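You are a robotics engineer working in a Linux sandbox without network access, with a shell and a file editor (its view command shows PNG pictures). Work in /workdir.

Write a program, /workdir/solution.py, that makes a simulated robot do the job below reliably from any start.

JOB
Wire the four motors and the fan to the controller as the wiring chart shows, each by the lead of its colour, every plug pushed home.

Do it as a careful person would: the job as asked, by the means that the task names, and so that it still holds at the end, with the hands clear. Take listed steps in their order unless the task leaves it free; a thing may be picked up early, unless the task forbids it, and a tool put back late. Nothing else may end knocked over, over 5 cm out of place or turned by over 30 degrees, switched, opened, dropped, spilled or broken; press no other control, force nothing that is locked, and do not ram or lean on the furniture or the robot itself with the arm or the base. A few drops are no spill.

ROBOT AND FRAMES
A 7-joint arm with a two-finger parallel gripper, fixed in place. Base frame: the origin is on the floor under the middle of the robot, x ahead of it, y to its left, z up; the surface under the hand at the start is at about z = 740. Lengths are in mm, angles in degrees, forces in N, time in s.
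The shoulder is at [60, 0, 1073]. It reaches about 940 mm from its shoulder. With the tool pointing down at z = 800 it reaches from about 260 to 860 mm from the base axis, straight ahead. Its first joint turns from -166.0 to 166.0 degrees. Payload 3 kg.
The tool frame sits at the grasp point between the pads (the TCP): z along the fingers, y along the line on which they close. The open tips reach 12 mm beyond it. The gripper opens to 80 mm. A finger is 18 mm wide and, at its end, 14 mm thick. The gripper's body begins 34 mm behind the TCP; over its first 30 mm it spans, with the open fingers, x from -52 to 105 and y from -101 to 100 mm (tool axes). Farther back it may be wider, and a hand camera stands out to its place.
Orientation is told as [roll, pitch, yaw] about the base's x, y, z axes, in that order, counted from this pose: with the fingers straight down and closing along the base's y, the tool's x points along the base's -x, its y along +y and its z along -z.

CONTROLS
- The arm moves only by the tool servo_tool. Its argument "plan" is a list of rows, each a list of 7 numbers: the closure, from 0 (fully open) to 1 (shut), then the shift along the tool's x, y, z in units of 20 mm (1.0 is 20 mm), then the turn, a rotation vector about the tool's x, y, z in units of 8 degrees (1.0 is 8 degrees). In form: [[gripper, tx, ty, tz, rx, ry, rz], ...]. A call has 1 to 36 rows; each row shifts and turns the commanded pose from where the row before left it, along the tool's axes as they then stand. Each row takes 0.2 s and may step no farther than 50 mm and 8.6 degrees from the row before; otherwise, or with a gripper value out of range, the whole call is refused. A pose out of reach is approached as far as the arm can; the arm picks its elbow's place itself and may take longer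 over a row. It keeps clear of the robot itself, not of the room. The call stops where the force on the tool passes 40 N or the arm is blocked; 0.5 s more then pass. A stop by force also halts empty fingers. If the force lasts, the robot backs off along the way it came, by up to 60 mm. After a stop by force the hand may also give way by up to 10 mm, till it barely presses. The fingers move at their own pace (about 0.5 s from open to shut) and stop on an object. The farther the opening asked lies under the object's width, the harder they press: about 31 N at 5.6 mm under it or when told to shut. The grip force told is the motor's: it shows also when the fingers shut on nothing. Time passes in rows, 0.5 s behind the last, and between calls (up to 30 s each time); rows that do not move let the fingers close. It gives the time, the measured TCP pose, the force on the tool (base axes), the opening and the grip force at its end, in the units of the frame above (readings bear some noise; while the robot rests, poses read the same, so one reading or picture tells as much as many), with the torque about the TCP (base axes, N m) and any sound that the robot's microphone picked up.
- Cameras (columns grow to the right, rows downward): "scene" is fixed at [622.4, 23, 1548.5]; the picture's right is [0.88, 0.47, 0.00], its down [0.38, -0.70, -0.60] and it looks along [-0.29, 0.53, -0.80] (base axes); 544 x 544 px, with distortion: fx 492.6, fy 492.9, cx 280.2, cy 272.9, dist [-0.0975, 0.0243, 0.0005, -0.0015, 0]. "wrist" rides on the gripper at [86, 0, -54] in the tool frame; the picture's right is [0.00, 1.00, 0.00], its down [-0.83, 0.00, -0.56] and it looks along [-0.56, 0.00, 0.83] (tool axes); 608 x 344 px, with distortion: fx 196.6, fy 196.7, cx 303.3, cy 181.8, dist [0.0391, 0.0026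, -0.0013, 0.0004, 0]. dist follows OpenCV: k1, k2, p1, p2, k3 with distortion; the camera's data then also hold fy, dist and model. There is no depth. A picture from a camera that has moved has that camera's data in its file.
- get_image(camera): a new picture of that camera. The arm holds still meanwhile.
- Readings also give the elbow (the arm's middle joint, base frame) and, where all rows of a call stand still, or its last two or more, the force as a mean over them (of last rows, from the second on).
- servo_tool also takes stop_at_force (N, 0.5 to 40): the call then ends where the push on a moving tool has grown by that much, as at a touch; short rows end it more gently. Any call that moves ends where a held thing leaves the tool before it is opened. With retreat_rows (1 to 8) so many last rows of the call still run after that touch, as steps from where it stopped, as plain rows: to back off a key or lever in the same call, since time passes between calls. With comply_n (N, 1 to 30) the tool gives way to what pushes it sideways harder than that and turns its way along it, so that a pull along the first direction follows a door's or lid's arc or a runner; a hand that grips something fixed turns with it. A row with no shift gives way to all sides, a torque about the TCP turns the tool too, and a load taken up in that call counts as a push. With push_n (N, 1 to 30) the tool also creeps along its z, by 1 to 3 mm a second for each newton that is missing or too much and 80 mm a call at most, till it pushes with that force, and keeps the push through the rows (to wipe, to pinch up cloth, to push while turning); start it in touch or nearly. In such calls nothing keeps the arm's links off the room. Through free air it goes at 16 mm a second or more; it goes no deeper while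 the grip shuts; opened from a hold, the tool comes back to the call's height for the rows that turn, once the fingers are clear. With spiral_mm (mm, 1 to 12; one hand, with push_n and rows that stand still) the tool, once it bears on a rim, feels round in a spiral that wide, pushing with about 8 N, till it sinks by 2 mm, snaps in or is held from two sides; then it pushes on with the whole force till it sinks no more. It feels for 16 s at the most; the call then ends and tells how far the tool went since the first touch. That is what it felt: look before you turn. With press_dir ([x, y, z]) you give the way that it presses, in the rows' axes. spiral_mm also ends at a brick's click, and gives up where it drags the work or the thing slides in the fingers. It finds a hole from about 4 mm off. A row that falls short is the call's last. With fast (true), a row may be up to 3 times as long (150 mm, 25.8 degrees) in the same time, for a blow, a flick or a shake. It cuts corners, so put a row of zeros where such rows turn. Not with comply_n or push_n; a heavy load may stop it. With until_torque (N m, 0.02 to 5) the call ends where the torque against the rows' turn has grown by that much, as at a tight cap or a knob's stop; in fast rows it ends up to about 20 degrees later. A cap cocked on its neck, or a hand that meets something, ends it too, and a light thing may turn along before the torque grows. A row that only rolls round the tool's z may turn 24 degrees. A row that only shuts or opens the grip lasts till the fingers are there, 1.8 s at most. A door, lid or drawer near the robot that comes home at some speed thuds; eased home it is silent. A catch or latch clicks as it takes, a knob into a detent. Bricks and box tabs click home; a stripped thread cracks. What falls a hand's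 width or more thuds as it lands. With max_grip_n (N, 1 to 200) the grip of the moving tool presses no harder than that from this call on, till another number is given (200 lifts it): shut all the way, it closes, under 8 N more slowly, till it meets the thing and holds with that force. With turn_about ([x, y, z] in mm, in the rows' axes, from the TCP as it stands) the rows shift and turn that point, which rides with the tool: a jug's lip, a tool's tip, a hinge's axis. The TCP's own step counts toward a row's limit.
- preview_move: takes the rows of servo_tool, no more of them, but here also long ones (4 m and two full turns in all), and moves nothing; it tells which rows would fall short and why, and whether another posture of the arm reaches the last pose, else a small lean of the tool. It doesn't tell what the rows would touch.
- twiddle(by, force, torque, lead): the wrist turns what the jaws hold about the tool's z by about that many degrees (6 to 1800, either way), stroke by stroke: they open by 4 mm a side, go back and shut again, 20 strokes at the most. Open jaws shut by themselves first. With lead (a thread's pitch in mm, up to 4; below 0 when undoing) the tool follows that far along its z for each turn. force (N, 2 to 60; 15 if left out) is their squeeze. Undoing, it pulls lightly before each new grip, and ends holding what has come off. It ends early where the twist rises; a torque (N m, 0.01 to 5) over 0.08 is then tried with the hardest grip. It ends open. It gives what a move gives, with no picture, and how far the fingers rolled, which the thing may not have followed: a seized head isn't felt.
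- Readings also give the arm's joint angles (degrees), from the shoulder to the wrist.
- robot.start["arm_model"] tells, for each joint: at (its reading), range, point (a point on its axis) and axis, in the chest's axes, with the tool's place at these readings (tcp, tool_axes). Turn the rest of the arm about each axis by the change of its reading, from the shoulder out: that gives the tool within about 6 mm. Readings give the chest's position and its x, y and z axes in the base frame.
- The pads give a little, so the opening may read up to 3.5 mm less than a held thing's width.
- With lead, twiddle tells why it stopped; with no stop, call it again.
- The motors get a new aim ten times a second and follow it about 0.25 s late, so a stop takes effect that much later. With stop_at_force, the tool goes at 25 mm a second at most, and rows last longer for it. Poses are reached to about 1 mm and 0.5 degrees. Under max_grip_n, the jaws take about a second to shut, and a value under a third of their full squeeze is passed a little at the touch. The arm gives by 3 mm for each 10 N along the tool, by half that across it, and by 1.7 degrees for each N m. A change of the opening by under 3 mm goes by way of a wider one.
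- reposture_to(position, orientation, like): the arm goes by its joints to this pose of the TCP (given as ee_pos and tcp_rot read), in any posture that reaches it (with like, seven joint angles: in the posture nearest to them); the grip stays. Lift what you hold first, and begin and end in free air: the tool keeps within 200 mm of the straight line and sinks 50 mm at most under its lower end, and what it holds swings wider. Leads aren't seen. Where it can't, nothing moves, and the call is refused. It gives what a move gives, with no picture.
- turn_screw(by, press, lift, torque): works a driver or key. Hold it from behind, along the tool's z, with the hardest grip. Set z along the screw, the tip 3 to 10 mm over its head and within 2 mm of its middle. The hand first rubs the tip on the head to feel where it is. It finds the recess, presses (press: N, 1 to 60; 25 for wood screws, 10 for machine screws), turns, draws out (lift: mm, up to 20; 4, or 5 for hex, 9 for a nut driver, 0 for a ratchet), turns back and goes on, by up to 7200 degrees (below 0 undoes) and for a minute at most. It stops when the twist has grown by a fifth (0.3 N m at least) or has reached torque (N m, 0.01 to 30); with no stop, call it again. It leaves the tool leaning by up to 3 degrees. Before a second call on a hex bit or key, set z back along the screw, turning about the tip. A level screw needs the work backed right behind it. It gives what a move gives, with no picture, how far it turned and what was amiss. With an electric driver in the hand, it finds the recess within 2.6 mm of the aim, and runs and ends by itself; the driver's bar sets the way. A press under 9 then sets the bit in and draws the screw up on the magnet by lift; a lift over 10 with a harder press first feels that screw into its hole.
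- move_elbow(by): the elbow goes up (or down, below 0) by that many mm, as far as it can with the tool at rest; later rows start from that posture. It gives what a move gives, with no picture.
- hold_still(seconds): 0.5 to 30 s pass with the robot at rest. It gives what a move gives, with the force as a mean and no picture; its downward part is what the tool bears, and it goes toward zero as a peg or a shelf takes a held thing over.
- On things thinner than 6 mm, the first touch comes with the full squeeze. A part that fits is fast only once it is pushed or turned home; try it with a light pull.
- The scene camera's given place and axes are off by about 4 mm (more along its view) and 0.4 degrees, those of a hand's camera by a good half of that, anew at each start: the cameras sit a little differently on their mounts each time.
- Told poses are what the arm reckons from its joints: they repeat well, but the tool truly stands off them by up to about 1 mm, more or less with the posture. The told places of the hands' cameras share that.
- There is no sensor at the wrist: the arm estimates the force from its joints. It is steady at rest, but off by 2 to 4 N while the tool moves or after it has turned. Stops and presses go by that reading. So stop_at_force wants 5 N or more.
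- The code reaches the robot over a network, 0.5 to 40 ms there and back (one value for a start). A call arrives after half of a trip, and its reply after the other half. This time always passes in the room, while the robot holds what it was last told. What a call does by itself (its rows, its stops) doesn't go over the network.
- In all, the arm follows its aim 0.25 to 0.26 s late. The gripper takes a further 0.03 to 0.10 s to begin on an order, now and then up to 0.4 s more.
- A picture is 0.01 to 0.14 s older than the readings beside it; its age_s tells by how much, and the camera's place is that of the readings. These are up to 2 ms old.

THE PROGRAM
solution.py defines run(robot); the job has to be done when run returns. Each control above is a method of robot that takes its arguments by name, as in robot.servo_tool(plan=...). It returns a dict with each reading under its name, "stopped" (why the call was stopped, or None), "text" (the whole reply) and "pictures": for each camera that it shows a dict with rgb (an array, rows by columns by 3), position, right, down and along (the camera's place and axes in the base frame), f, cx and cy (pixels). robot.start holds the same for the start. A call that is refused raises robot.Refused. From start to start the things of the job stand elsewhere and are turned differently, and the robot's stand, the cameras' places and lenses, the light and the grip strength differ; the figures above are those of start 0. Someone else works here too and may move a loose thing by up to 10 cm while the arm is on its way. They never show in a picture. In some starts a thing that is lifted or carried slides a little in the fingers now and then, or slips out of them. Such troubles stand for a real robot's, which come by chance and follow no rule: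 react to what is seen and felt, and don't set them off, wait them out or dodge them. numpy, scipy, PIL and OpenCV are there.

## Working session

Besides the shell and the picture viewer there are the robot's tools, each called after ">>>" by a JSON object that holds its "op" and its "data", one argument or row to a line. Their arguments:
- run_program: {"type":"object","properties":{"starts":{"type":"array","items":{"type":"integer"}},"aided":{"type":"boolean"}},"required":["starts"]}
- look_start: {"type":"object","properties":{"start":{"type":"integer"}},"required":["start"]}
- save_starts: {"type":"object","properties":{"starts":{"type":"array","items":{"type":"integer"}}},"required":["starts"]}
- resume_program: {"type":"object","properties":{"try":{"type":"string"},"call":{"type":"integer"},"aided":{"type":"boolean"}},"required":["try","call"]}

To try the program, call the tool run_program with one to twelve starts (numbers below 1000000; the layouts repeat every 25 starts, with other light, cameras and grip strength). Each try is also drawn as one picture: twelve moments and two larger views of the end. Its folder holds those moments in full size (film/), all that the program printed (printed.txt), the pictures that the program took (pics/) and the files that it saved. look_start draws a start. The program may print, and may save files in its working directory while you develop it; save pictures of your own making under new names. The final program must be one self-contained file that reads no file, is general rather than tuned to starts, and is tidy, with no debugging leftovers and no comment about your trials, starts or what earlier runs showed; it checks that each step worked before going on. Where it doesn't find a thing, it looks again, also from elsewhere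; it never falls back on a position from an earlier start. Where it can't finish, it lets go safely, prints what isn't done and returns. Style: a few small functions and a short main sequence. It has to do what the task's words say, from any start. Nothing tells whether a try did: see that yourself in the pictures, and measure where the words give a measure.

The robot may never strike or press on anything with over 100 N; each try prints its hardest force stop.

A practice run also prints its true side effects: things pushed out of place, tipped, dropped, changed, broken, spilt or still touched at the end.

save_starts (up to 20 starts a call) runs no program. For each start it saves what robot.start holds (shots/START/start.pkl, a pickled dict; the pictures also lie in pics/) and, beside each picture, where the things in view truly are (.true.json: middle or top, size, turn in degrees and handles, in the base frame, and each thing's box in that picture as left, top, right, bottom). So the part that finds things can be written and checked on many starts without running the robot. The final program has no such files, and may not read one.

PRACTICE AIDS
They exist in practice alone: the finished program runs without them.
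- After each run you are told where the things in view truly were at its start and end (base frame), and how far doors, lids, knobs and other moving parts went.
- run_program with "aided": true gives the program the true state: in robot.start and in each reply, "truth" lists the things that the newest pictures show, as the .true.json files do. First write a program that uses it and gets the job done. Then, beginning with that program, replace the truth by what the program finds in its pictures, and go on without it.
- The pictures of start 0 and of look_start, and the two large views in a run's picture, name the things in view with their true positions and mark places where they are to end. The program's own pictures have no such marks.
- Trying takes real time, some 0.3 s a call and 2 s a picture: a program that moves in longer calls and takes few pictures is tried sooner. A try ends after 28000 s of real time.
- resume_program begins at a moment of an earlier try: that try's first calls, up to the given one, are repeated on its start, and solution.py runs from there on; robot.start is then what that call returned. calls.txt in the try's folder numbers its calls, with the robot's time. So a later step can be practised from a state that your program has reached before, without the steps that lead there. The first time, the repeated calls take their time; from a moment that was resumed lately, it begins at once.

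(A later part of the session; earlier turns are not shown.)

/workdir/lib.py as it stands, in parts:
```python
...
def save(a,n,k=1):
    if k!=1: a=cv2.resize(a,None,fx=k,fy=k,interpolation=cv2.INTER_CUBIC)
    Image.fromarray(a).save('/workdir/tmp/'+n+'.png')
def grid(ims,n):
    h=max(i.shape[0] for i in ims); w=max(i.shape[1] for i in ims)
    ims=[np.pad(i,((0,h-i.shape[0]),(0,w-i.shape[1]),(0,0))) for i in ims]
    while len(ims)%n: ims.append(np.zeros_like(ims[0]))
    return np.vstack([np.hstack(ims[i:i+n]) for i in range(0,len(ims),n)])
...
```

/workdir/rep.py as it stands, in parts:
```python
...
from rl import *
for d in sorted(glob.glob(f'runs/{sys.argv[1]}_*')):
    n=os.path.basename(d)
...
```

>>> {"op": "run_program", "data": {
  "starts": [1000,1001,1002,1003,1004,1005,1006,1007,1008,1009]
}}

```text
start 1000: the program ran to its end; ended at 487 s after 330 calls; force stops 0; side effects: none; picture: runs/025_start1000/film.png
truly, at the start (base frame, mm): red lead middle [219.0, 605.0, 743.0]; red plug middle [309.0, 670.0, 745.0], turned -67.0 degrees; red plug middle [328.0, 625.0, 745.0], turned -67.0 degrees; yellow lead middle [144.0, 706.0, 743.0]; yellow plug middle [208.0, 798.0, 745.0], turned -47.0 degrees; yellow plug middle [240.0, 763.0, 745.0], turned -47.0 degrees; blue lead middle [289.0, 469.0, 743.0]; blue plug middle [345.0, 566.0, 745.0], turned -43.0 degrees; blue plug middle [380.0, 533.0, 745.0], turned -43.0 degrees; green lead middle [554.0, 277.0, 743.0]; green plug middle [578.0, 386.0, 745.0], turned -25.0 degrees; green plug middle [622.0, 366.0, 745.0], turned -25.0 degrees; white lead middle [327.0, 398.0, 743.0]; white plug middle [392.0, 489.0, 745.0], turned -48.0 degrees; white plug middle [424.0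, 454.0, 745.0], turned -48.0 degrees; bed carriage middle [675.0, 187.0, 768.0], turned -45.0 degrees
truly, at the end (base frame, mm): red lead middle [323.0, 638.0, 759.0]; red plug middle [275.0, 791.0, 776.0], turned -45.0 degrees; red plug middle [476.0, 589.0, 776.0], turned -45.0 degrees; yellow lead middle [297.0, 621.0, 759.0]; yellow plug middle [323.0, 743.0, 776.0], turned -45.0 degrees; yellow plug middle [420.0, 646.0, 776.0], turned -45.0 degrees; blue lead middle [334.0, 582.0, 759.0]; blue plug middle [371.0, 695.0, 776.0], turned -45.0 degrees; blue plug middle [448.0, 618.0, 776.0], turned -45.0 degrees; green lead middle [477.0, 436.0, 759.0]; green plug middle [533.0, 533.0, 776.0], turned -45.0 degrees; green plug middle [577.0, 489.0, 776.0], turned -45.0 degrees; white lead middle [494.0, 429.0, 758.0]; white plug middle [505.0, 561.0, 776.0], turned -45.0 degrees; white plug middle [625.0, 441.0, 776.0], turned -45.0 degrees; wiring chart middle [608.0, 800.0, 873.0], turned -41.0 degrees

start 1001: the program ran to its end; ended at 504 s after 338 calls; force stops 0; side effects: none; picture: runs/025_start1001/film.png
truly, at the start (base frame, mm): red lead middle [208.0, 549.0, 743.0]; red plug middle [299.0, 613.0, 745.0], turned -67.0 degrees; red plug middle [317.0, 569.0, 745.0], turned -67.0 degrees; yellow lead middle [108.0, 612.0, 743.0]; yellow plug middle [199.0, 678.0, 745.0], turned -67.0 degrees; yellow plug middle [218.0, 634.0, 745.0], turned -67.0 degrees; blue lead middle [304.0, 422.0, 743.0]; blue plug middle [360.0, 518.0, 745.0], turned -43.0 degrees; blue plug middle [395.0, 485.0, 745.0], turned -43.0 degrees; green lead middle [424.0, 183.0, 742.0]; green plug middle [444.0, 293.0, 745.0], turned -23.0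 degrees; green plug middle [489.0, 275.0, 745.0], turned -23.0 degrees; white lead middle [462.0, 349.0, 743.0]; white plug middle [541.0, 423.0, 745.0], turned -53.0 degrees; white plug middle [571.0, 385.0, 745.0], turned -53.0 degrees; orange pulley middle [-14.0, 672.0, 748.0], turned -45.0 degrees
truly, at the end (base frame, mm): red lead middle [323.0, 567.0, 760.0]; red plug middle [275.0, 720.0, 776.0], turned -45.0 degrees; red plug middle [476.0, 519.0, 776.0], turned -45.0 degrees; yellow lead middle [298.0, 550.0, 759.0]; yellow plug middle [323.0, 672.0, 776.0], turned -45.0 degrees; yellow plug middle [420.0, 575.0, 776.0], turned -45.0 degrees; blue lead middle [334.0, 511.0, 759.0]; blue plug middle [371.0, 624.0, 776.0], turned -45.0 degrees; blue plug middle [448.0, 547.0, 776.0], turned -45.0 degrees; green lead middle [481.0, 362.0, 760.0]; green plug middle [533.0, 462.0, 776.0], turned -45.0 degrees; green plug middle [577.0, 418.0, 776.0], turned -45.0 degrees; white lead middle [490.0, 363.0, 760.0]; white plug middle [505.0, 490.0, 776.0], turned -45.0 degrees; white plug middle [625.0, 370.0, 776.0], turned -45.0 degrees; wiring chart middle [575.0, 756.0, 873.0], turned -53.0 degrees

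start 1002: the program ran to its end; ended at 1163 s after 699 calls; force stops 2, the hardest at 40 N; side effects: none; picture: runs/025_start1002/film.png
truly, at the start (base frame, mm): red lead middle [194.0, 524.0, 743.0]; red plug middle [221.0, 630.0, 745.0], turned -25.0 degrees; red plug middle [264.0, 612.0, 745.0], turned -27.0 degrees; yellow lead middle [73.0, 655.0, 743.0]; yellow plug middle [148.0, 738.0, 745.0], turned -55.0 degrees; yellow plug middle [176.0, 699.0, 745.0], turned -55.0 degrees; blue lead middle [236.0, 443.0, 759.0]; blue plug middle [304.0, 529.0, 748.0], turned 117.0 degrees; blue plug middle [313.0, 515.0, 749.0], turned 40.0 degrees; green lead middle [430.0, 301.0, 743.0]; green plug middle [461.0, 409.0, 745.0], turned -28.0 degrees; green plug middle [503.0, 386.0, 745.0], turned -28.0 degrees; white lead middle [324.0, 451.0, 743.0]; white plug middle [411.0, 522.0, 745.0], turned -61.0 degrees; white plug middle [432.0, 479.0, 745.0], turned -63.0 degrees
truly, at the end (base frame, mm): red lead middle [253.0, 636.0, 757.0]; red plug middle [204.0, 791.0, 776.0], turned -45.0 degrees; red plug middle [406.0, 589.0, 775.0], turned -45.0 degrees; yellow lead middle [228.0, 620.0, 759.0]; yellow plug middle [252.0, 743.0, 776.0], turned -45.0 degrees; yellow plug middle [349.0, 646.0, 776.0], turned -45.0 degrees; blue lead middle [312.0, 573.0, 771.0]; blue plug middle [300.0, 695.0, 776.0], turned 135.0 degrees; blue plug middle [377.0, 617.0, 777.0], turned 135.0 degrees; green lead middle [407.0, 436.0, 760.0]; green plug middle [462.0, 533.0, 776.0], turned -45.0 degrees; green plug middle [506.0, 489.0, 776.0], turned -45.0 degrees; white lead middle [423.0, 430.0, 759.0]; white plug middle [434.0, 561.0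, 776.0], turned -45.0 degrees; white plug middle [554.0, 441.0, 776.0], turned -45.0 degrees; wiring chart middle [568.0, 739.0, 873.0], turned -54.0 degrees

start 1003: the program ran to its end; ended at 493 s after 328 calls; force stops 0; side effects: none; picture: runs/025_start1003/film.png
truly, at the start (base frame, mm): red lead middle [173.0, 477.0, 743.0]; red plug middle [232.0, 571.0, 745.0], turned -44.0 degrees; red plug middle [267.0, 538.0, 745.0], turned -44.0 degrees; yellow lead middle [70.0, 515.0, 743.0]; yellow plug middle [129.0, 610.0, 745.0], turned -44.0 degrees; yellow plug middle [163.0, 577.0, 745.0], turned -44.0 degrees; blue lead middle [333.0, 355.0, 743.0]; blue plug middle [344.0, 466.0, 745.0], turned -17.0 degrees; blue plug middle [390.0, 451.0, 745.0], turned -18.0 degrees; green lead middle [491.0, 233.0, 743.0]; green plug middle [582.0, 298.0, 745.0], turned -67.0 degrees; green plug middle [601.0, 254.0, 745.0], turned -67.0 degrees; white lead middle [363.0, 270.0, 743.0]; white plug middle [421.0, 366.0, 745.0], turned -42.0 degrees; white plug middle [455.0, 333.0, 745.0], turned -44.0 degrees; wiring chart middle [593.0, 661.0, 873.0], turned -33.0 degrees
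truly, at the end (base frame, mm): red lead middle [287.0, 531.0, 757.0]; red plug middle [239.0, 685.0, 775.0], turned -45.0 degrees; red plug middle [441.0, 483.0, 775.0], turned -45.0 degrees; yellow lead middle [261.0, 545.0, 775.0]; yellow plug middle [287.0, 637.0, 776.0], turned -45.0 degrees; yellow plug middle [384.0, 540.0, 777.0], turned -45.0 degrees; blue lead middle [299.0, 475.0, 760.0]; blue plug middle [336.0, 589.0, 776.0], turned -45.0 degrees; blue plug middle [413.0, 512.0, 776.0], turned -45.0 degrees; green lead middle [442.0, 330.0, 760.0]; green plug middle [498.0, 427.0, 776.0], turned -45.0 degrees; green plug middle [541.0, 383.0, 776.0], turned -45.0 degrees; white lead middle [458.0, 324.0, 759.0]; white plug middle [469.0, 455.0, 776.0], turned -45.0 degrees; white plug middle [590.0, 335.0, 776.0], turned -45.0 degrees; wiring chart middle [593.0, 661.0, 873.0], turned -33.0 degrees

start 1004: the program ran to its end; ended at 566 s after 387 calls; force stops 0; side effects: none; picture: runs/025_start1004/film.png
truly, at the start (base frame, mm): red lead middle [167.0, 616.0, 744.0]; red plug middle [273.0, 694.0, 745.0], turned -64.0 degrees; red plug middle [261.0, 524.0, 745.0], turned -122.0 degrees; yellow lead middle [167.0, 624.0, 745.0]; yellow plug middle [228.0, 733.0, 746.0], turned -42.0 degrees; yellow plug middle [275.0, 645.0, 745.0], turned -54.0 degrees; blue lead middle [309.0, 393.0, 743.0]; blue plug middle [384.0, 476.0, 745.0], turned -55.0 degrees; blue plug middle [412.0, 437.0, 745.0], turned -55.0 degrees; green lead middle [442.0, 281.0, 743.0]; green plug middle [528.0, 352.0, 745.0], turned -63.0 degrees; green plug middle [550.0, 310.0, 745.0], turned -63.0 degrees; white lead middle [381.0,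 322.0, 743.0]; white plug middle [446.0, 413.0, 745.0], turned -49.0 degrees; white plug middle [478.0, 377.0, 745.0], turned -49.0 degrees; wiring chart middle [535.0, 790.0, 873.0], turned -52.0 degrees
truly, at the end (base frame, mm): red lead middle [322.0, 567.0, 762.0]; red plug middle [275.0, 720.0, 776.0], turned -45.0 degrees; red plug middle [476.0, 519.0, 776.0], turned -45.0 degrees; yellow lead middle [288.0, 565.0, 755.0]; yellow plug middle [323.0, 672.0, 776.0], turned -45.0 degrees; yellow plug middle [419.0, 575.0, 775.0], turned -45.0 degrees; blue lead middle [334.0, 511.0, 760.0]; blue plug middle [371.0, 624.0, 776.0], turned -45.0 degrees; blue plug middle [448.0, 547.0, 776.0], turned -45.0 degrees; green lead middle [477.0, 366.0, 760.0]; green plug middle [533.0, 462.0, 776.0], turned -45.0 degrees; green plug middle [577.0, 418.0, 776.0], turned -45.0 degrees; white lead middle [493.0, 359.0, 759.0]; white plug middle [504.0, 491.0, 776.0], turned -45.0 degrees; white plug middle [625.0, 370.0, 776.0], turned -45.0 degrees; wiring chart middle [535.0, 790.0, 873.0], turned -52.0 degrees

start 1005: the program ran to its end; ended at 564 s after 368 calls; force stops 0; side effects: none; picture: runs/025_start1005/film.png
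truly, at the start (base frame, mm): red lead middle [213.0, 518.0, 743.0]; red plug middle [309.0, 574.0, 745.0], turned -72.0 degrees; red plug middle [324.0, 528.0, 746.0], turned -72.0 degrees; yellow lead middle [142.0, 651.0, 743.0]; yellow plug middle [208.0, 741.0, 745.0], turned -49.0 degrees; yellow plug middle [240.0, 705.0, 745.0], turned -49.0 degrees; blue lead middle [339.0, 495.0, 743.0]; blue plug middle [362.0, 607.0, 745.0], turned -47.0 degrees; blue plug middle [395.0, 572.0, 745.0], turned -47.0 degrees; green lead middle [539.0, 218.0, 743.0]; green plug middle [561.0, 328.0, 745.0], turned -24.0 degrees; green plug middle [605.0, 308.0, 745.0], turned -24.0 degrees; white lead middle [418.0, 294.0, 743.0]; white plug middle [421.0, 406.0, 745.0], turned -14.0 degrees; white plug middle [468.0, 395.0, 745.0], turned -14.0 degrees
truly, at the end (base frame, mm): red lead middle [323.0, 567.0, 759.0]; red plug middle [275.0, 720.0, 776.0], turned -45.0 degrees; red plug middle [476.0, 519.0, 776.0], turned -45.0 degrees; yellow lead middle [297.0, 551.0, 759.0]; yellow plug middle [323.0, 672.0, 776.0], turned -45.0 degrees; yellow plug middle [420.0, 575.0, 776.0], turned -45.0 degrees; blue lead middle [365.0, 500.0, 760.0]; blue plug middle [371.0, 624.0, 776.0], turned -45.0 degrees; blue plug middle [448.0, 547.0, 776.0], turned -45.0 degrees; green lead middle [477.0, 366.0, 760.0]; green plug middle [533.0, 462.0, 776.0], turned -45.0 degrees; green plug middle [577.0, 418.0, 776.0], turned -45.0 degrees; white lead middle [494.0, 359.0, 759.0]; white plug middle [505.0, 490.0, 776.0], turned -45.0 degrees; white plug middle [625.0, 370.0, 776.0], turned -45.0 degrees; wiring chart middle [553.0, 754.0, 873.0], turned -40.0 degrees

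start 1006: the program ran to its end; ended at 622 s after 416 calls; force stops 0; side effects: none; picture: runs/025_start1006/film.png
truly, at the start (base frame, mm): red lead middle [187.0, 562.0, 743.0]; red plug middle [244.0, 658.0, 745.0], turned -43.0 degrees; red plug middle [279.0, 626.0, 745.0], turned -43.0 degrees; yellow lead middle [14.0, 536.0, 743.0]; yellow plug middle [69.0, 634.0, 745.0], turned -42.0 degrees; yellow plug middle [105.0, 602.0, 745.0], turned -42.0 degrees; blue lead middle [236.0, 501.0, 743.0]; blue plug middle [321.0, 574.0, 745.0], turned -62.0 degrees; blue plug middle [343.0, 532.0, 745.0], turned -62.0 degrees; green lead middle [430.0, 315.0, 744.0]; green plug middle [503.0, 401.0, 746.0], turned -48.0 degrees; green plug middle [529.0, 364.0, 745.0], turned -55.0 degrees; white lead middle [389.0, 334.0, 745.0]; white plug middle [318.0, 429.0, 745.0], turned 20.0 degrees; white plug middle [437.0, 450.0, 745.0], turned -14.0 degrees; bed carriage middle [569.0, 152.0, 768.0], turned -45.0 degrees
truly, at the end (base frame, mm): red lead middle [217.0, 602.0, 760.0]; red plug middle [169.0, 756.0, 776.0], turned -45.0 degrees; red plug middle [370.0, 554.0, 776.0], turned -45.0 degrees; yellow lead middle [192.0, 585.0, 759.0]; yellow plug middle [217.0, 708.0, 776.0], turned -45.0 degrees; yellow plug middle [314.0, 611.0, 776.0], turned -45.0 degrees; blue lead middle [228.0, 547.0, 760.0]; blue plug middle [265.0, 659.0, 776.0], turned -45.0 degrees; blue plug middle [342.0, 582.0, 776.0], turned -45.0 degrees; green lead middle [370.0, 403.0, 759.0]; green plug middle [427.0, 497.0, 776.0], turned -45.0 degrees; green plug middle [471.0, 454.0, 776.0], turned -45.0 degrees; white lead middle [388.0, 394.0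, 760.0]; white plug middle [399.0, 526.0, 776.0], turned -45.0 degrees; white plug middle [519.0, 405.0, 776.0], turned -45.0 degrees; wiring chart middle [479.0, 770.0, 873.0], turned -58.0 degrees

start 1007: the program ran to its end; ended at 613 s after 410 calls; force stops 0; side effects: none; picture: runs/025_start1007/film.png
truly, at the start (base frame, mm): red lead middle [221.0, 572.0, 744.0]; red plug middle [210.0, 687.0, 746.0], turned -5.0 degrees; red plug middle [274.0, 671.0, 745.0], turned -15.0 degrees; yellow lead middle [211.0, 671.0, 743.0]; yellow plug middle [252.0, 776.0, 745.0], turned -33.0 degrees; yellow plug middle [291.0, 748.0, 745.0], turned -32.0 degrees; blue lead middle [352.0, 498.0, 743.0]; blue plug middle [375.0, 607.0, 745.0], turned -24.0 degrees; blue plug middle [419.0, 587.0, 745.0], turned -24.0 degrees; green lead middle [446.0, 359.0, 743.0]; green plug middle [509.0, 444.0, 745.0], turned -56.0 degrees; green plug middle [553.0, 412.0, 745.0], turned -55.0 degrees; white lead middle [337.0, 418.0, 744.0]; white plug middle [364.0, 527.0, 746.0], turned -27.0 degrees; white plug middle [409.0, 505.0, 745.0], turned -27.0 degrees; bed carriage middle [640.0, 223.0, 768.0], turned -45.0 degrees
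truly, at the end (base frame, mm): red lead middle [287.0, 672.0, 764.0]; red plug middle [239.0, 826.0, 776.0], turned -45.0 degrees; red plug middle [441.0, 625.0, 776.0], turned -45.0 degrees; yellow lead middle [263.0, 656.0, 758.0]; yellow plug middle [288.0, 778.0, 776.0], turned -45.0 degrees; yellow plug middle [384.0, 681.0, 776.0], turned -45.0 degrees; blue lead middle [300.0, 616.0, 760.0]; blue plug middle [336.0, 730.0, 776.0], turned -45.0 degrees; blue plug middle [413.0, 653.0, 776.0], turned -45.0 degrees; green lead middle [445.0, 469.0, 758.0]; green plug middle [498.0, 568.0, 776.0], turned -45.0 degrees; green plug middle [541.0, 524.0, 776.0], turned -45.0 degrees; white lead middle [457.0, 465.0, 763.0]; white plug middle [469.0, 596.0, 777.0], turned -45.0 degrees; white plug middle [590.0, 476.0, 776.0], turned -45.0 degrees; wiring chart middle [569.0, 800.0, 873.0], turned -37.0 degrees

start 1008: the program ran to its end; ended at 475 s after 320 calls; force stops 0; side effects: none; picture: runs/025_start1008/film.png
truly, at the start (base frame, mm): red lead middle [229.0, 500.0, 743.0]; red plug middle [288.0, 595.0, 745.0], turned -44.0 degrees; red plug middle [322.0, 561.0, 745.0], turned -44.0 degrees; yellow lead middle [177.0, 578.0, 743.0]; yellow plug middle [185.0, 690.0, 745.0], turned -17.0 degrees; yellow plug middle [231.0, 676.0, 745.0], turned -17.0 degrees; blue lead middle [381.0, 439.0, 743.0]; blue plug middle [407.0, 548.0, 745.0], turned -26.0 degrees; blue plug middle [450.0, 526.0, 745.0], turned -26.0 degrees; green lead middle [476.0, 192.0, 743.0]; green plug middle [490.0, 304.0, 745.0], turned -20.0 degrees; green plug middle [535.0, 287.0, 745.0], turned -20.0 degrees; white lead middle [482.0, 332.0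, 743.0]; white plug middle [559.0, 393.0, 745.0], turned -43.0 degrees; white plug middle [595.0, 360.0, 745.0], turned -43.0 degrees; orange pulley middle [-14.0, 672.0, 748.0], turned -45.0 degrees
truly, at the end (base frame, mm): red lead middle [323.0, 567.0, 758.0]; red plug middle [275.0, 720.0, 776.0], turned -45.0 degrees; red plug middle [476.0, 519.0, 776.0], turned -45.0 degrees; yellow lead middle [298.0, 549.0, 758.0]; yellow plug middle [323.0, 672.0, 776.0], turned -45.0 degrees; yellow plug middle [420.0, 575.0, 776.0], turned -45.0 degrees; blue lead middle [334.0, 511.0, 759.0]; blue plug middle [371.0, 624.0, 776.0], turned -45.0 degrees; blue plug middle [448.0, 547.0, 776.0], turned -45.0 degrees; green lead middle [481.0, 362.0, 759.0]; green plug middle [533.0, 462.0, 776.0], turned -45.0 degrees; green plug middle [577.0, 418.0, 776.0], turned -45.0 degrees; white lead middle [486.0, 373.0, 759.0]; white plug middle [505.0, 490.0, 776.0], turned -45.0 degrees; white plug middle [625.0, 370.0, 776.0], turned -45.0 degrees; wiring chart middle [662.0, 687.0, 873.0], turned -46.0 degrees

start 1009: the program ran to its end; ended at 439 s after 290 calls; force stops 0; side effects: none; picture: runs/025_start1009/film.png
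truly, at the start (base frame, mm): red lead middle [176.0, 648.0, 743.0]; red plug middle [253.0, 716.0, 745.0], turned -62.0 degrees; red plug middle [275.0, 674.0, 745.0], turned -62.0 degrees; yellow lead middle [16.0, 555.0, 741.0]; yellow plug middle [91.0, 638.0, 745.0], turned -55.0 degrees; yellow plug middle [119.0, 599.0, 746.0], turned -55.0 degrees; blue lead middle [182.0, 513.0, 743.0]; blue plug middle [233.0, 613.0, 745.0], turned -40.0 degrees; blue plug middle [270.0, 582.0, 745.0], turned -40.0 degrees; green lead middle [362.0, 306.0, 743.0]; green plug middle [409.0, 408.0, 745.0], turned -37.0 degrees; green plug middle [447.0, 379.0, 745.0], turned -37.0 degrees; white lead middle [356.0, 437.0, 743.0]; white plug middle [399.0, 540.0, 745.0], turned -35.0 degrees; white plug middle [438.0, 513.0, 745.0], turned -35.0 degrees; bed carriage middle [569.0, 223.0, 768.0], turned -45.0 degrees
truly, at the end (base frame, mm): red lead middle [218.0, 673.0, 758.0]; red plug middle [168.0, 826.0, 776.0], turned -45.0 degrees; red plug middle [370.0, 625.0, 776.0], turned -45.0 degrees; yellow lead middle [192.0, 656.0, 759.0]; yellow plug middle [217.0, 778.0, 776.0], turned -45.0 degrees; yellow plug middle [314.0, 681.0, 776.0], turned -45.0 degrees; blue lead middle [227.0, 618.0, 760.0]; blue plug middle [265.0, 730.0, 776.0], turned -45.0 degrees; blue plug middle [342.0, 653.0, 776.0], turned -45.0 degrees; green lead middle [371.0, 472.0, 760.0]; green plug middle [427.0, 568.0, 776.0], turned -45.0 degrees; green plug middle [470.0, 525.0, 776.0], turned -45.0 degrees; white lead middle [398.0, 521.0, 788.0]; white plug middle [398.0, 596.0, 776.0], turned -45.0 degrees; white plug middle [519.0, 476.0, 776.0], turned -45.0 degrees; wiring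 chart middle [496.0, 786.0, 873.0], turned -44.0 degrees
```

```bash
cd /workdir && cmp main.py solution.py && cat runs/025_*/printed.txt | head -5; cat > ends.py <<'EOF'
"""ends.py PREFIX: the last wrist picture of each try."""
import sys,glob,os
from lib import *
ims=[]
for d in sorted(glob.glob(f'runs/{sys.argv[1]}_*')):
    f=max(glob.glob(d+'/pics/*wrist.png'),key=lambda f:int(os.path.basename(f).split('_')[0]))
    im=np.array(Image.open(f).convert('RGB'))[::-1,::-1][125:, 70:-70].copy()
    cv2.putText(im,d.split('start')[1],(3,im.shape[0]-6),0,.6,(255,255,0),2); ims.append(im)
while len(ims)%3: ims.append(ims[0]*0)
save(grid(ims,3),'a')
EOF
python ends.py 025; ls tmp/a.png
```

```text
tmp/a.png
```

View /workdir/tmp/a.png

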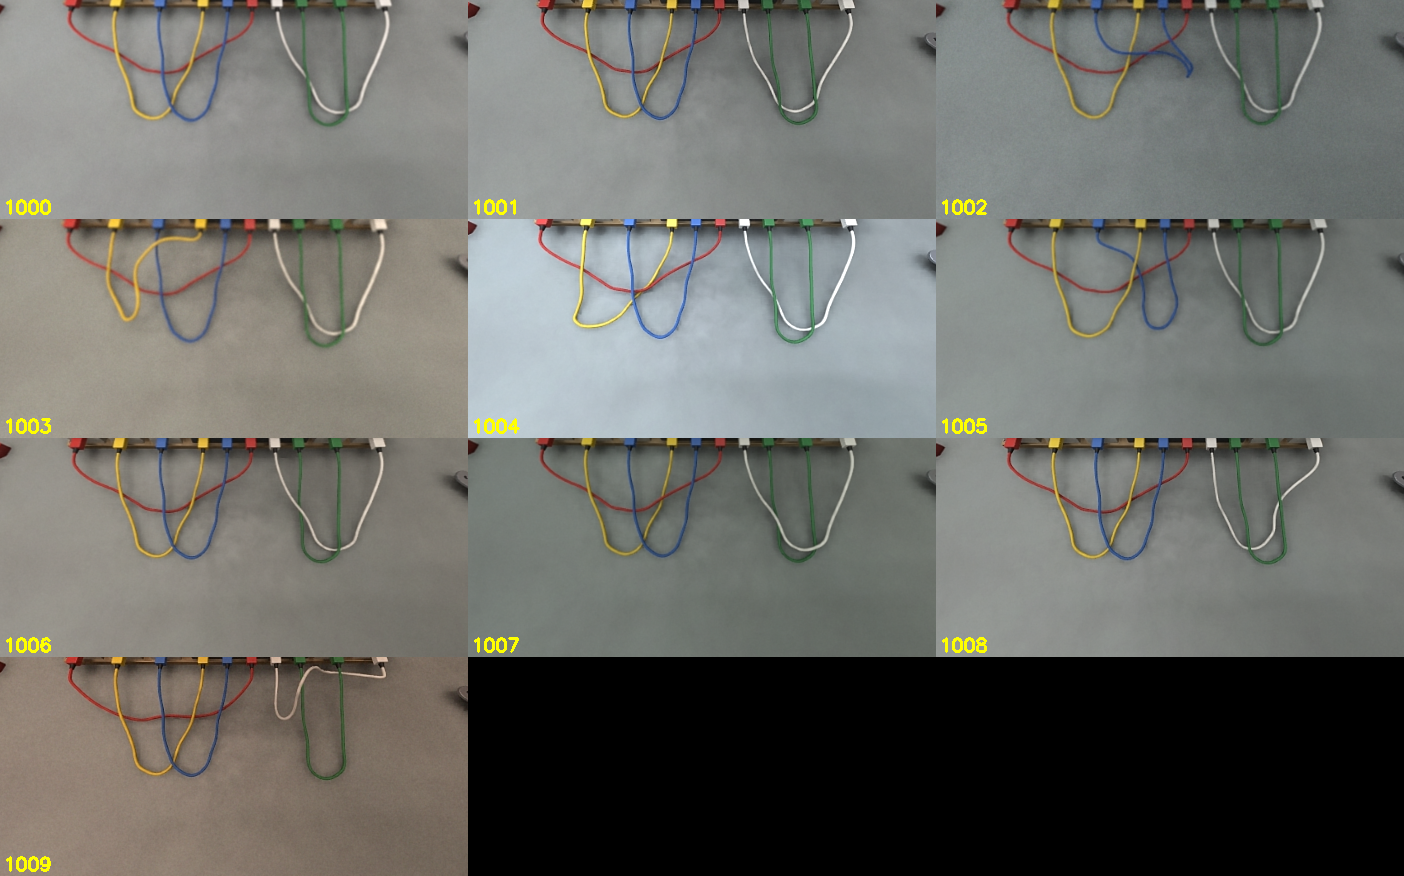

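>>> {"op": "run_program", "data": {
  "starts": [1010,1011,1012,1013,1014,1015,1016,1017]
}}

```text
start 1010: the program ran to its end; ended at 479 s after 306 calls; force stops 0; side effects: none; picture: runs/026_start1010/film.png
truly, at the start (base frame, mm): red lead middle [231.0, 466.0, 743.0]; red plug middle [293.0, 559.0, 745.0], turned -46.0 degrees; red plug middle [326.0, 524.0, 745.0], turned -46.0 degrees; yellow lead middle [97.0, 579.0, 743.0]; yellow plug middle [174.0, 660.0, 745.0], turned -56.0 degrees; yellow plug middle [201.0, 620.0, 745.0], turned -56.0 degrees; blue lead middle [374.0, 423.0, 745.0]; blue plug middle [391.0, 532.0, 745.0], turned -23.0 degrees; blue plug middle [438.0, 516.0, 746.0], turned -23.0 degrees; green lead middle [444.0, 219.0, 743.0]; green plug middle [509.0, 311.0, 745.0], turned -48.0 degrees; green plug middle [541.0, 275.0, 745.0], turned -48.0 degrees; white lead middle [386.0, 405.0, 744.0]; white plug middle [492.0, 448.0, 745.0], turned -80.0 degrees; white plug middle [496.0, 394.0, 746.0], turned -82.0 degrees; bed carriage middle [675.0, 117.0, 768.0], turned -45.0 degrees
truly, at the end (base frame, mm): red lead middle [323.0, 567.0, 759.0]; red plug middle [275.0, 720.0, 776.0], turned -45.0 degrees; red plug middle [476.0, 519.0, 776.0], turned -45.0 degrees; yellow lead middle [298.0, 550.0, 759.0]; yellow plug middle [323.0, 672.0, 776.0], turned -45.0 degrees; yellow plug middle [420.0, 575.0, 776.0], turned -45.0 degrees; blue lead middle [368.0, 494.0, 761.0]; blue plug middle [371.0, 624.0, 776.0], turned -45.0 degrees; blue plug middle [448.0, 547.0, 776.0], turned -45.0 degrees; green lead middle [478.0, 365.0, 760.0]; green plug middle [533.0, 462.0, 776.0], turned -45.0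 degrees; green plug middle [577.0, 418.0, 776.0], turned -45.0 degrees; white lead middle [479.0, 392.0, 762.0]; white plug middle [504.0, 491.0, 776.0], turned -45.0 degrees; white plug middle [625.0, 370.0, 776.0], turned -45.0 degrees; wiring chart middle [604.0, 685.0, 873.0], turned -48.0 degrees

start 1011: the program ran to its end; ended at 526 s after 318 calls; force stops 0; side effects: none; picture: runs/026_start1011/film.png
truly, at the start (base frame, mm): red lead middle [156.0, 565.0, 743.0]; red plug middle [233.0, 646.0, 745.0], turned -56.0 degrees; red plug middle [259.0, 606.0, 745.0], turned -56.0 degrees; yellow lead middle [41.0, 665.0, 743.0]; yellow plug middle [125.0, 739.0, 745.0], turned -61.0 degrees; yellow plug middle [149.0, 697.0, 745.0], turned -61.0 degrees; blue lead middle [269.0, 509.0, 743.0]; blue plug middle [346.0, 590.0, 745.0], turned -56.0 degrees; blue plug middle [373.0, 550.0, 745.0], turned -56.0 degrees; green lead middle [383.0, 399.0, 743.0]; green plug middle [484.0, 449.0, 745.0], turned -76.0 degrees; green plug middle [495.0, 403.0, 745.0], turned -76.0 degrees; white lead middle [243.0, 410.0, 743.0]; white plug middle [323.0, 489.0, 745.0], turned -58.0 degrees; white plug middle [349.0, 448.0, 745.0], turned -58.0 degrees
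truly, at the end (base frame, mm): red lead middle [252.0, 638.0, 759.0]; red plug middle [204.0, 791.0, 776.0], turned -45.0 degrees; red plug middle [406.0, 589.0, 776.0], turned -45.0 degrees; yellow lead middle [228.0, 619.0, 759.0]; yellow plug middle [252.0, 743.0, 776.0], turned -45.0 degrees; yellow plug middle [349.0, 646.0, 775.0], turned -45.0 degrees; blue lead middle [268.0, 593.0, 763.0]; blue plug middle [300.0, 695.0, 776.0], turned 135.0 degrees; blue plug middle [377.0, 618.0, 777.0], turned 135.0 degrees; green lead middle [408.0, 435.0, 759.0]; green plug middle [462.0, 533.0, 776.0], turned -45.0 degrees; green plug middle [506.0, 489.0, 776.0], turned -45.0 degrees; white lead middle [422.0, 429.0, 763.0]; white plug middle [434.0, 561.0, 776.0], turned -45.0 degrees; white plug middle [554.0, 441.0, 776.0], turned -45.0 degrees; wiring chart middle [478.0, 802.0, 873.0], turned -45.0 degrees

start 1012: the program ran to its end; ended at 510 s after 322 calls; force stops 0; side effects: none; picture: runs/026_start1012/film.png
truly, at the start (base frame, mm): red lead middle [223.0, 646.0, 743.0]; red plug middle [318.0, 709.0, 745.0], turned -73.0 degrees; red plug middle [332.0, 663.0, 745.0], turned -73.0 degrees; yellow lead middle [107.0, 648.0, 743.0]; yellow plug middle [188.0, 726.0, 745.0], turned -59.0 degrees; yellow plug middle [213.0, 685.0, 745.0], turned -59.0 degrees; blue lead middle [344.0, 548.0, 743.0]; blue plug middle [406.0, 641.0, 745.0], turned -46.0 degrees; blue plug middle [440.0, 607.0, 745.0], turned -46.0 degrees; green lead middle [542.0, 349.0, 743.0]; green plug middle [564.0, 459.0, 745.0], turned -24.0 degrees; green plug middle [608.0, 439.0, 745.0], turned -24.0 degrees; white lead middle [453.0, 412.0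, 743.0]; white plug middle [477.0, 522.0, 745.0], turned -25.0 degrees; white plug middle [520.0, 502.0, 745.0], turned -25.0 degrees
truly, at the end (base frame, mm): red lead middle [288.0, 673.0, 760.0]; red plug middle [239.0, 826.0, 776.0], turned -45.0 degrees; red plug middle [441.0, 625.0, 776.0], turned -45.0 degrees; yellow lead middle [262.0, 656.0, 759.0]; yellow plug middle [287.0, 778.0, 776.0], turned -45.0 degrees; yellow plug middle [384.0, 681.0, 776.0], turned -45.0 degrees; blue lead middle [299.0, 617.0, 760.0]; blue plug middle [336.0, 730.0, 776.0], turned -45.0 degrees; blue plug middle [413.0, 653.0, 776.0], turned -45.0 degrees; green lead middle [442.0, 471.0, 760.0]; green plug middle [498.0, 568.0, 776.0], turned -45.0 degrees; green plug middle [541.0, 524.0, 776.0], turned -45.0 degrees; white lead middle [458.0, 465.0, 759.0]; white plug middle [469.0, 597.0, 776.0], turned -45.0 degrees; white plug middle [590.0, 476.0, 776.0], turned -45.0 degrees; wiring chart middle [495.0, 835.0, 873.0], turned -46.0 degrees

start 1013: the program ran to its end; ended at 537 s after 338 calls; force stops 0; side effects: none; picture: runs/026_start1013/film.png
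truly, at the start (base frame, mm): red lead middle [338.0, 508.0, 745.0]; red plug middle [388.0, 606.0, 745.0], turned -42.0 degrees; red plug middle [422.0, 581.0, 746.0], turned -34.0 degrees; yellow lead middle [214.0, 588.0, 743.0]; yellow plug middle [302.0, 657.0, 745.0], turned -64.0 degrees; yellow plug middle [323.0, 614.0, 745.0], turned -64.0 degrees; blue lead middle [357.0, 489.0, 744.0]; blue plug middle [461.0, 525.0, 745.0], turned -81.0 degrees; blue plug middle [470.0, 483.0, 745.0], turned -83.0 degrees; green lead middle [599.0, 286.0, 743.0]; green plug middle [666.0, 376.0, 745.0], turned -49.0 degrees; green plug middle [697.0, 339.0, 745.0], turned -49.0 degrees; white lead middle [497.0, 338.0, 743.0]; white plug middle [523.0, 446.0, 745.0], turned -26.0 degrees; white plug middle [566.0, 425.0, 745.0], turned -26.0 degrees
truly, at the end (base frame, mm): red lead middle [429.0, 610.0, 758.0]; red plug middle [381.0, 756.0, 776.0], turned -45.0 degrees; red plug middle [582.0, 554.0, 776.0], turned -45.0 degrees; yellow lead middle [398.0, 603.0, 758.0]; yellow plug middle [429.0, 708.0, 776.0], turned -45.0 degrees; yellow plug middle [526.0, 610.0, 776.0], turned -45.0 degrees; blue lead middle [434.0, 572.0, 757.0]; blue plug middle [477.0, 659.0, 776.0], turned -45.0 degrees; blue plug middle [554.0, 582.0, 776.0], turned -45.0 degrees; green lead middle [584.0, 400.0, 759.0]; green plug middle [639.0, 497.0, 776.0], turned -45.0 degrees; green plug middle [683.0, 453.0, 776.0], turned -45.0 degrees; white lead middle [600.0, 394.0, 759.0]; white plug middle [611.0, 526.0, 776.0], turned -45.0 degrees; white plug middle [731.0, 405.0, 776.0], turned -45.0 degrees; wiring chart middle [643.0, 815.0, 873.0], turned -45.0 degrees

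start 1014: the program ran to its end; ended at 573 s after 346 calls; force stops 0; side effects: none; picture: runs/026_start1014/film.png
truly, at the start (base frame, mm): red lead middle [295.0, 527.0, 743.0]; red plug middle [311.0, 635.0, 745.0], turned -18.0 degrees; red plug middle [343.0, 626.0, 745.0], turned -14.0 degrees; yellow lead middle [173.0, 645.0, 743.0]; yellow plug middle [205.0, 752.0, 745.0], turned -29.0 degrees; yellow plug middle [247.0, 729.0, 745.0], turned -29.0 degrees; blue lead middle [344.0, 397.0, 744.0]; blue plug middle [322.0, 501.0, 747.0], turned -5.0 degrees; blue plug middle [406.0, 504.0, 746.0], turned -23.0 degrees; green lead middle [546.0, 248.0, 743.0]; green plug middle [543.0, 360.0, 745.0], turned -11.0 degrees; green plug middle [590.0, 351.0, 745.0], turned -11.0 degrees; white lead middle [358.0, 428.0, 744.0]; white plug middle [460.0, 485.0, 745.0], turned -75.0 degrees; white plug middle [468.0, 422.0, 746.0], turned -75.0 degrees; orange pulley middle [-49.0, 707.0, 748.0], turned -45.0 degrees
truly, at the end (base frame, mm): red lead middle [288.0, 602.0, 759.0]; red plug middle [239.0, 755.0, 776.0], turned -45.0 degrees; red plug middle [441.0, 554.0, 776.0], turned -45.0 degrees; yellow lead middle [263.0, 585.0, 759.0]; yellow plug middle [288.0, 707.0, 776.0], turned -45.0 degrees; yellow plug middle [385.0, 610.0, 776.0], turned -45.0 degrees; blue lead middle [333.0, 529.0, 761.0]; blue plug middle [336.0, 659.0, 776.0], turned -45.0 degrees; blue plug middle [413.0, 582.0, 776.0], turned -45.0 degrees; green lead middle [443.0, 400.0, 760.0]; green plug middle [498.0, 497.0, 776.0], turned -45.0 degrees; green plug middle [541.0, 453.0, 776.0], turned -45.0 degrees; white lead middle [444.0, 426.0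, 761.0]; white plug middle [469.0, 526.0, 775.0], turned -45.0 degrees; white plug middle [590.0, 405.0, 776.0], turned -45.0 degrees; wiring chart middle [503.0, 807.0, 873.0], turned -41.0 degrees

start 1015: the program ran to its end; ended at 524 s after 322 calls; force stops 0; side effects: none; picture: runs/026_start1015/film.png
truly, at the start (base frame, mm): red lead middle [244.0, 410.0, 743.0]; red plug middle [284.0, 514.0, 746.0], turned -33.0 degrees; red plug middle [324.0, 488.0, 745.0], turned -33.0 degrees; yellow lead middle [155.0, 554.0, 743.0]; yellow plug middle [169.0, 665.0, 745.0], turned -18.0 degrees; yellow plug middle [214.0, 650.0, 745.0], turned -20.0 degrees; blue lead middle [248.0, 539.0, 743.0]; blue plug middle [336.0, 608.0, 745.0], turned -65.0 degrees; blue plug middle [356.0, 565.0, 745.0], turned -65.0 degrees; green lead middle [471.0, 273.0, 743.0]; green plug middle [566.0, 332.0, 745.0], turned -70.0 degrees; green plug middle [582.0, 287.0, 745.0], turned -70.0 degrees; white lead middle [432.0, 372.0, 743.0]; white plug middle [445.0, 483.0, 745.0], turned -19.0 degrees; white plug middle [490.0, 467.0, 745.0], turned -19.0 degrees
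truly, at the end (base frame, mm): red lead middle [323.0, 567.0, 759.0]; red plug middle [275.0, 720.0, 776.0], turned -45.0 degrees; red plug middle [476.0, 519.0, 776.0], turned -45.0 degrees; yellow lead middle [298.0, 549.0, 760.0]; yellow plug middle [323.0, 672.0, 776.0], turned -45.0 degrees; yellow plug middle [420.0, 575.0, 776.0], turned -45.0 degrees; blue lead middle [335.0, 510.0, 759.0]; blue plug middle [371.0, 624.0, 776.0], turned -45.0 degrees; blue plug middle [448.0, 547.0, 776.0], turned -45.0 degrees; green lead middle [477.0, 365.0, 760.0]; green plug middle [533.0, 462.0, 776.0], turned -45.0 degrees; green plug middle [577.0, 418.0, 776.0], turned -45.0 degrees; white lead middle [494.0, 359.0, 759.0]; white plug middle [505.0, 490.0, 776.0], turned -45.0 degrees; white plug middle [625.0, 370.0, 776.0], turned -45.0 degrees; wiring chart middle [648.0, 680.0, 873.0], turned -42.0 degrees

start 1016: the program ran to its end; ended at 544 s after 336 calls; force stops 0; side effects: none; picture: runs/026_start1016/film.png
truly, at the start (base frame, mm): red lead middle [294.0, 556.0, 743.0]; red plug middle [355.0, 650.0, 745.0], turned -45.0 degrees; red plug middle [389.0, 615.0, 745.0], turned -45.0 degrees; yellow lead middle [210.0, 621.0, 743.0]; yellow plug middle [274.0, 713.0, 745.0], turned -47.0 degrees; yellow plug middle [306.0, 678.0, 745.0], turned -47.0 degrees; blue lead middle [340.0, 417.0, 743.0]; blue plug middle [413.0, 501.0, 745.0], turned -54.0 degrees; blue plug middle [442.0, 462.0, 745.0], turned -54.0 degrees; green lead middle [615.0, 279.0, 743.0]; green plug middle [652.0, 385.0, 745.0], turned -32.0 degrees; green plug middle [693.0, 359.0, 745.0], turned -32.0 degrees; white lead middle [443.0, 410.0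, 743.0]; white plug middle [499.0, 510.0, 745.0], turned -50.0 degrees; white plug middle [529.0, 473.0, 745.0], turned -50.0 degrees; orange pulley middle [21.0, 707.0, 748.0], turned -45.0 degrees
truly, at the end (base frame, mm): red lead middle [359.0, 602.0, 759.0]; red plug middle [310.0, 756.0, 776.0], turned -45.0 degrees; red plug middle [512.0, 554.0, 776.0], turned -45.0 degrees; yellow lead middle [333.0, 585.0, 759.0]; yellow plug middle [358.0, 707.0, 776.0], turned -45.0 degrees; yellow plug middle [455.0, 611.0, 776.0], turned -45.0 degrees; blue lead middle [369.0, 547.0, 760.0]; blue plug middle [406.0, 659.0, 776.0], turned -45.0 degrees; blue plug middle [484.0, 582.0, 776.0], turned -45.0 degrees; green lead middle [513.0, 400.0, 760.0]; green plug middle [568.0, 497.0, 776.0], turned -45.0 degrees; green plug middle [612.0, 454.0, 776.0], turned -45.0 degrees; white lead middle [535.0, 389.0, 759.0]; white plug middle [540.0, 526.0, 776.0], turned -45.0 degrees; white plug middle [660.0, 405.0, 776.0], turned -45.0 degrees; wiring chart middle [702.0, 706.0, 873.0], turned -49.0 degrees

start 1017: the program ran to its end; ended at 660 s after 422 calls; force stops 0; side effects: none; picture: runs/026_start1017/film.png
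truly, at the start (base frame, mm): red lead middle [249.0, 557.0, 743.0]; red plug middle [262.0, 667.0, 745.0], turned -19.0 degrees; red plug middle [307.0, 652.0, 745.0], turned -19.0 degrees; yellow lead middle [53.0, 746.0, 743.0]; yellow plug middle [155.0, 793.0, 745.0], turned -77.0 degrees; yellow plug middle [165.0, 746.0, 745.0], turned -77.0 degrees; blue lead middle [353.0, 513.0, 743.0]; blue plug middle [388.0, 619.0, 745.0], turned -35.0 degrees; blue plug middle [428.0, 591.0, 745.0], turned -35.0 degrees; green lead middle [447.0, 412.0, 743.0]; green plug middle [522.0, 495.0, 745.0], turned -54.0 degrees; green plug middle [550.0, 456.0, 745.0], turned -54.0 degrees; white lead middle [322.0, 447.0, 743.0]; white plug middle [386.0, 539.0, 745.0], turned -47.0 degrees; white plug middle [419.0, 504.0, 745.0], turned -47.0 degrees; bed carriage middle [640.0, 223.0, 768.0], turned -45.0 degrees
truly, at the end (base frame, mm): red lead middle [288.0, 673.0, 759.0]; red plug middle [239.0, 826.0, 776.0], turned -45.0 degrees; red plug middle [441.0, 625.0, 776.0], turned -45.0 degrees; yellow lead middle [263.0, 656.0, 759.0]; yellow plug middle [287.0, 778.0, 776.0], turned -45.0 degrees; yellow plug middle [384.0, 681.0, 776.0], turned -45.0 degrees; blue lead middle [304.0, 614.0, 760.0]; blue plug middle [336.0, 730.0, 776.0], turned -45.0 degrees; blue plug middle [413.0, 653.0, 777.0], turned -45.0 degrees; green lead middle [443.0, 471.0, 759.0]; green plug middle [498.0, 568.0, 776.0], turned -45.0 degrees; green plug middle [542.0, 524.0, 776.0], turned -45.0 degrees; white lead middle [458.0, 465.0, 762.0]; white plug middle [469.0, 596.0, 776.0], turned -45.0 degrees; white plug middle [590.0, 476.0, 776.0], turned -45.0 degrees; wiring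 chart middle [544.0, 855.0, 873.0], turned -39.0 degrees
```

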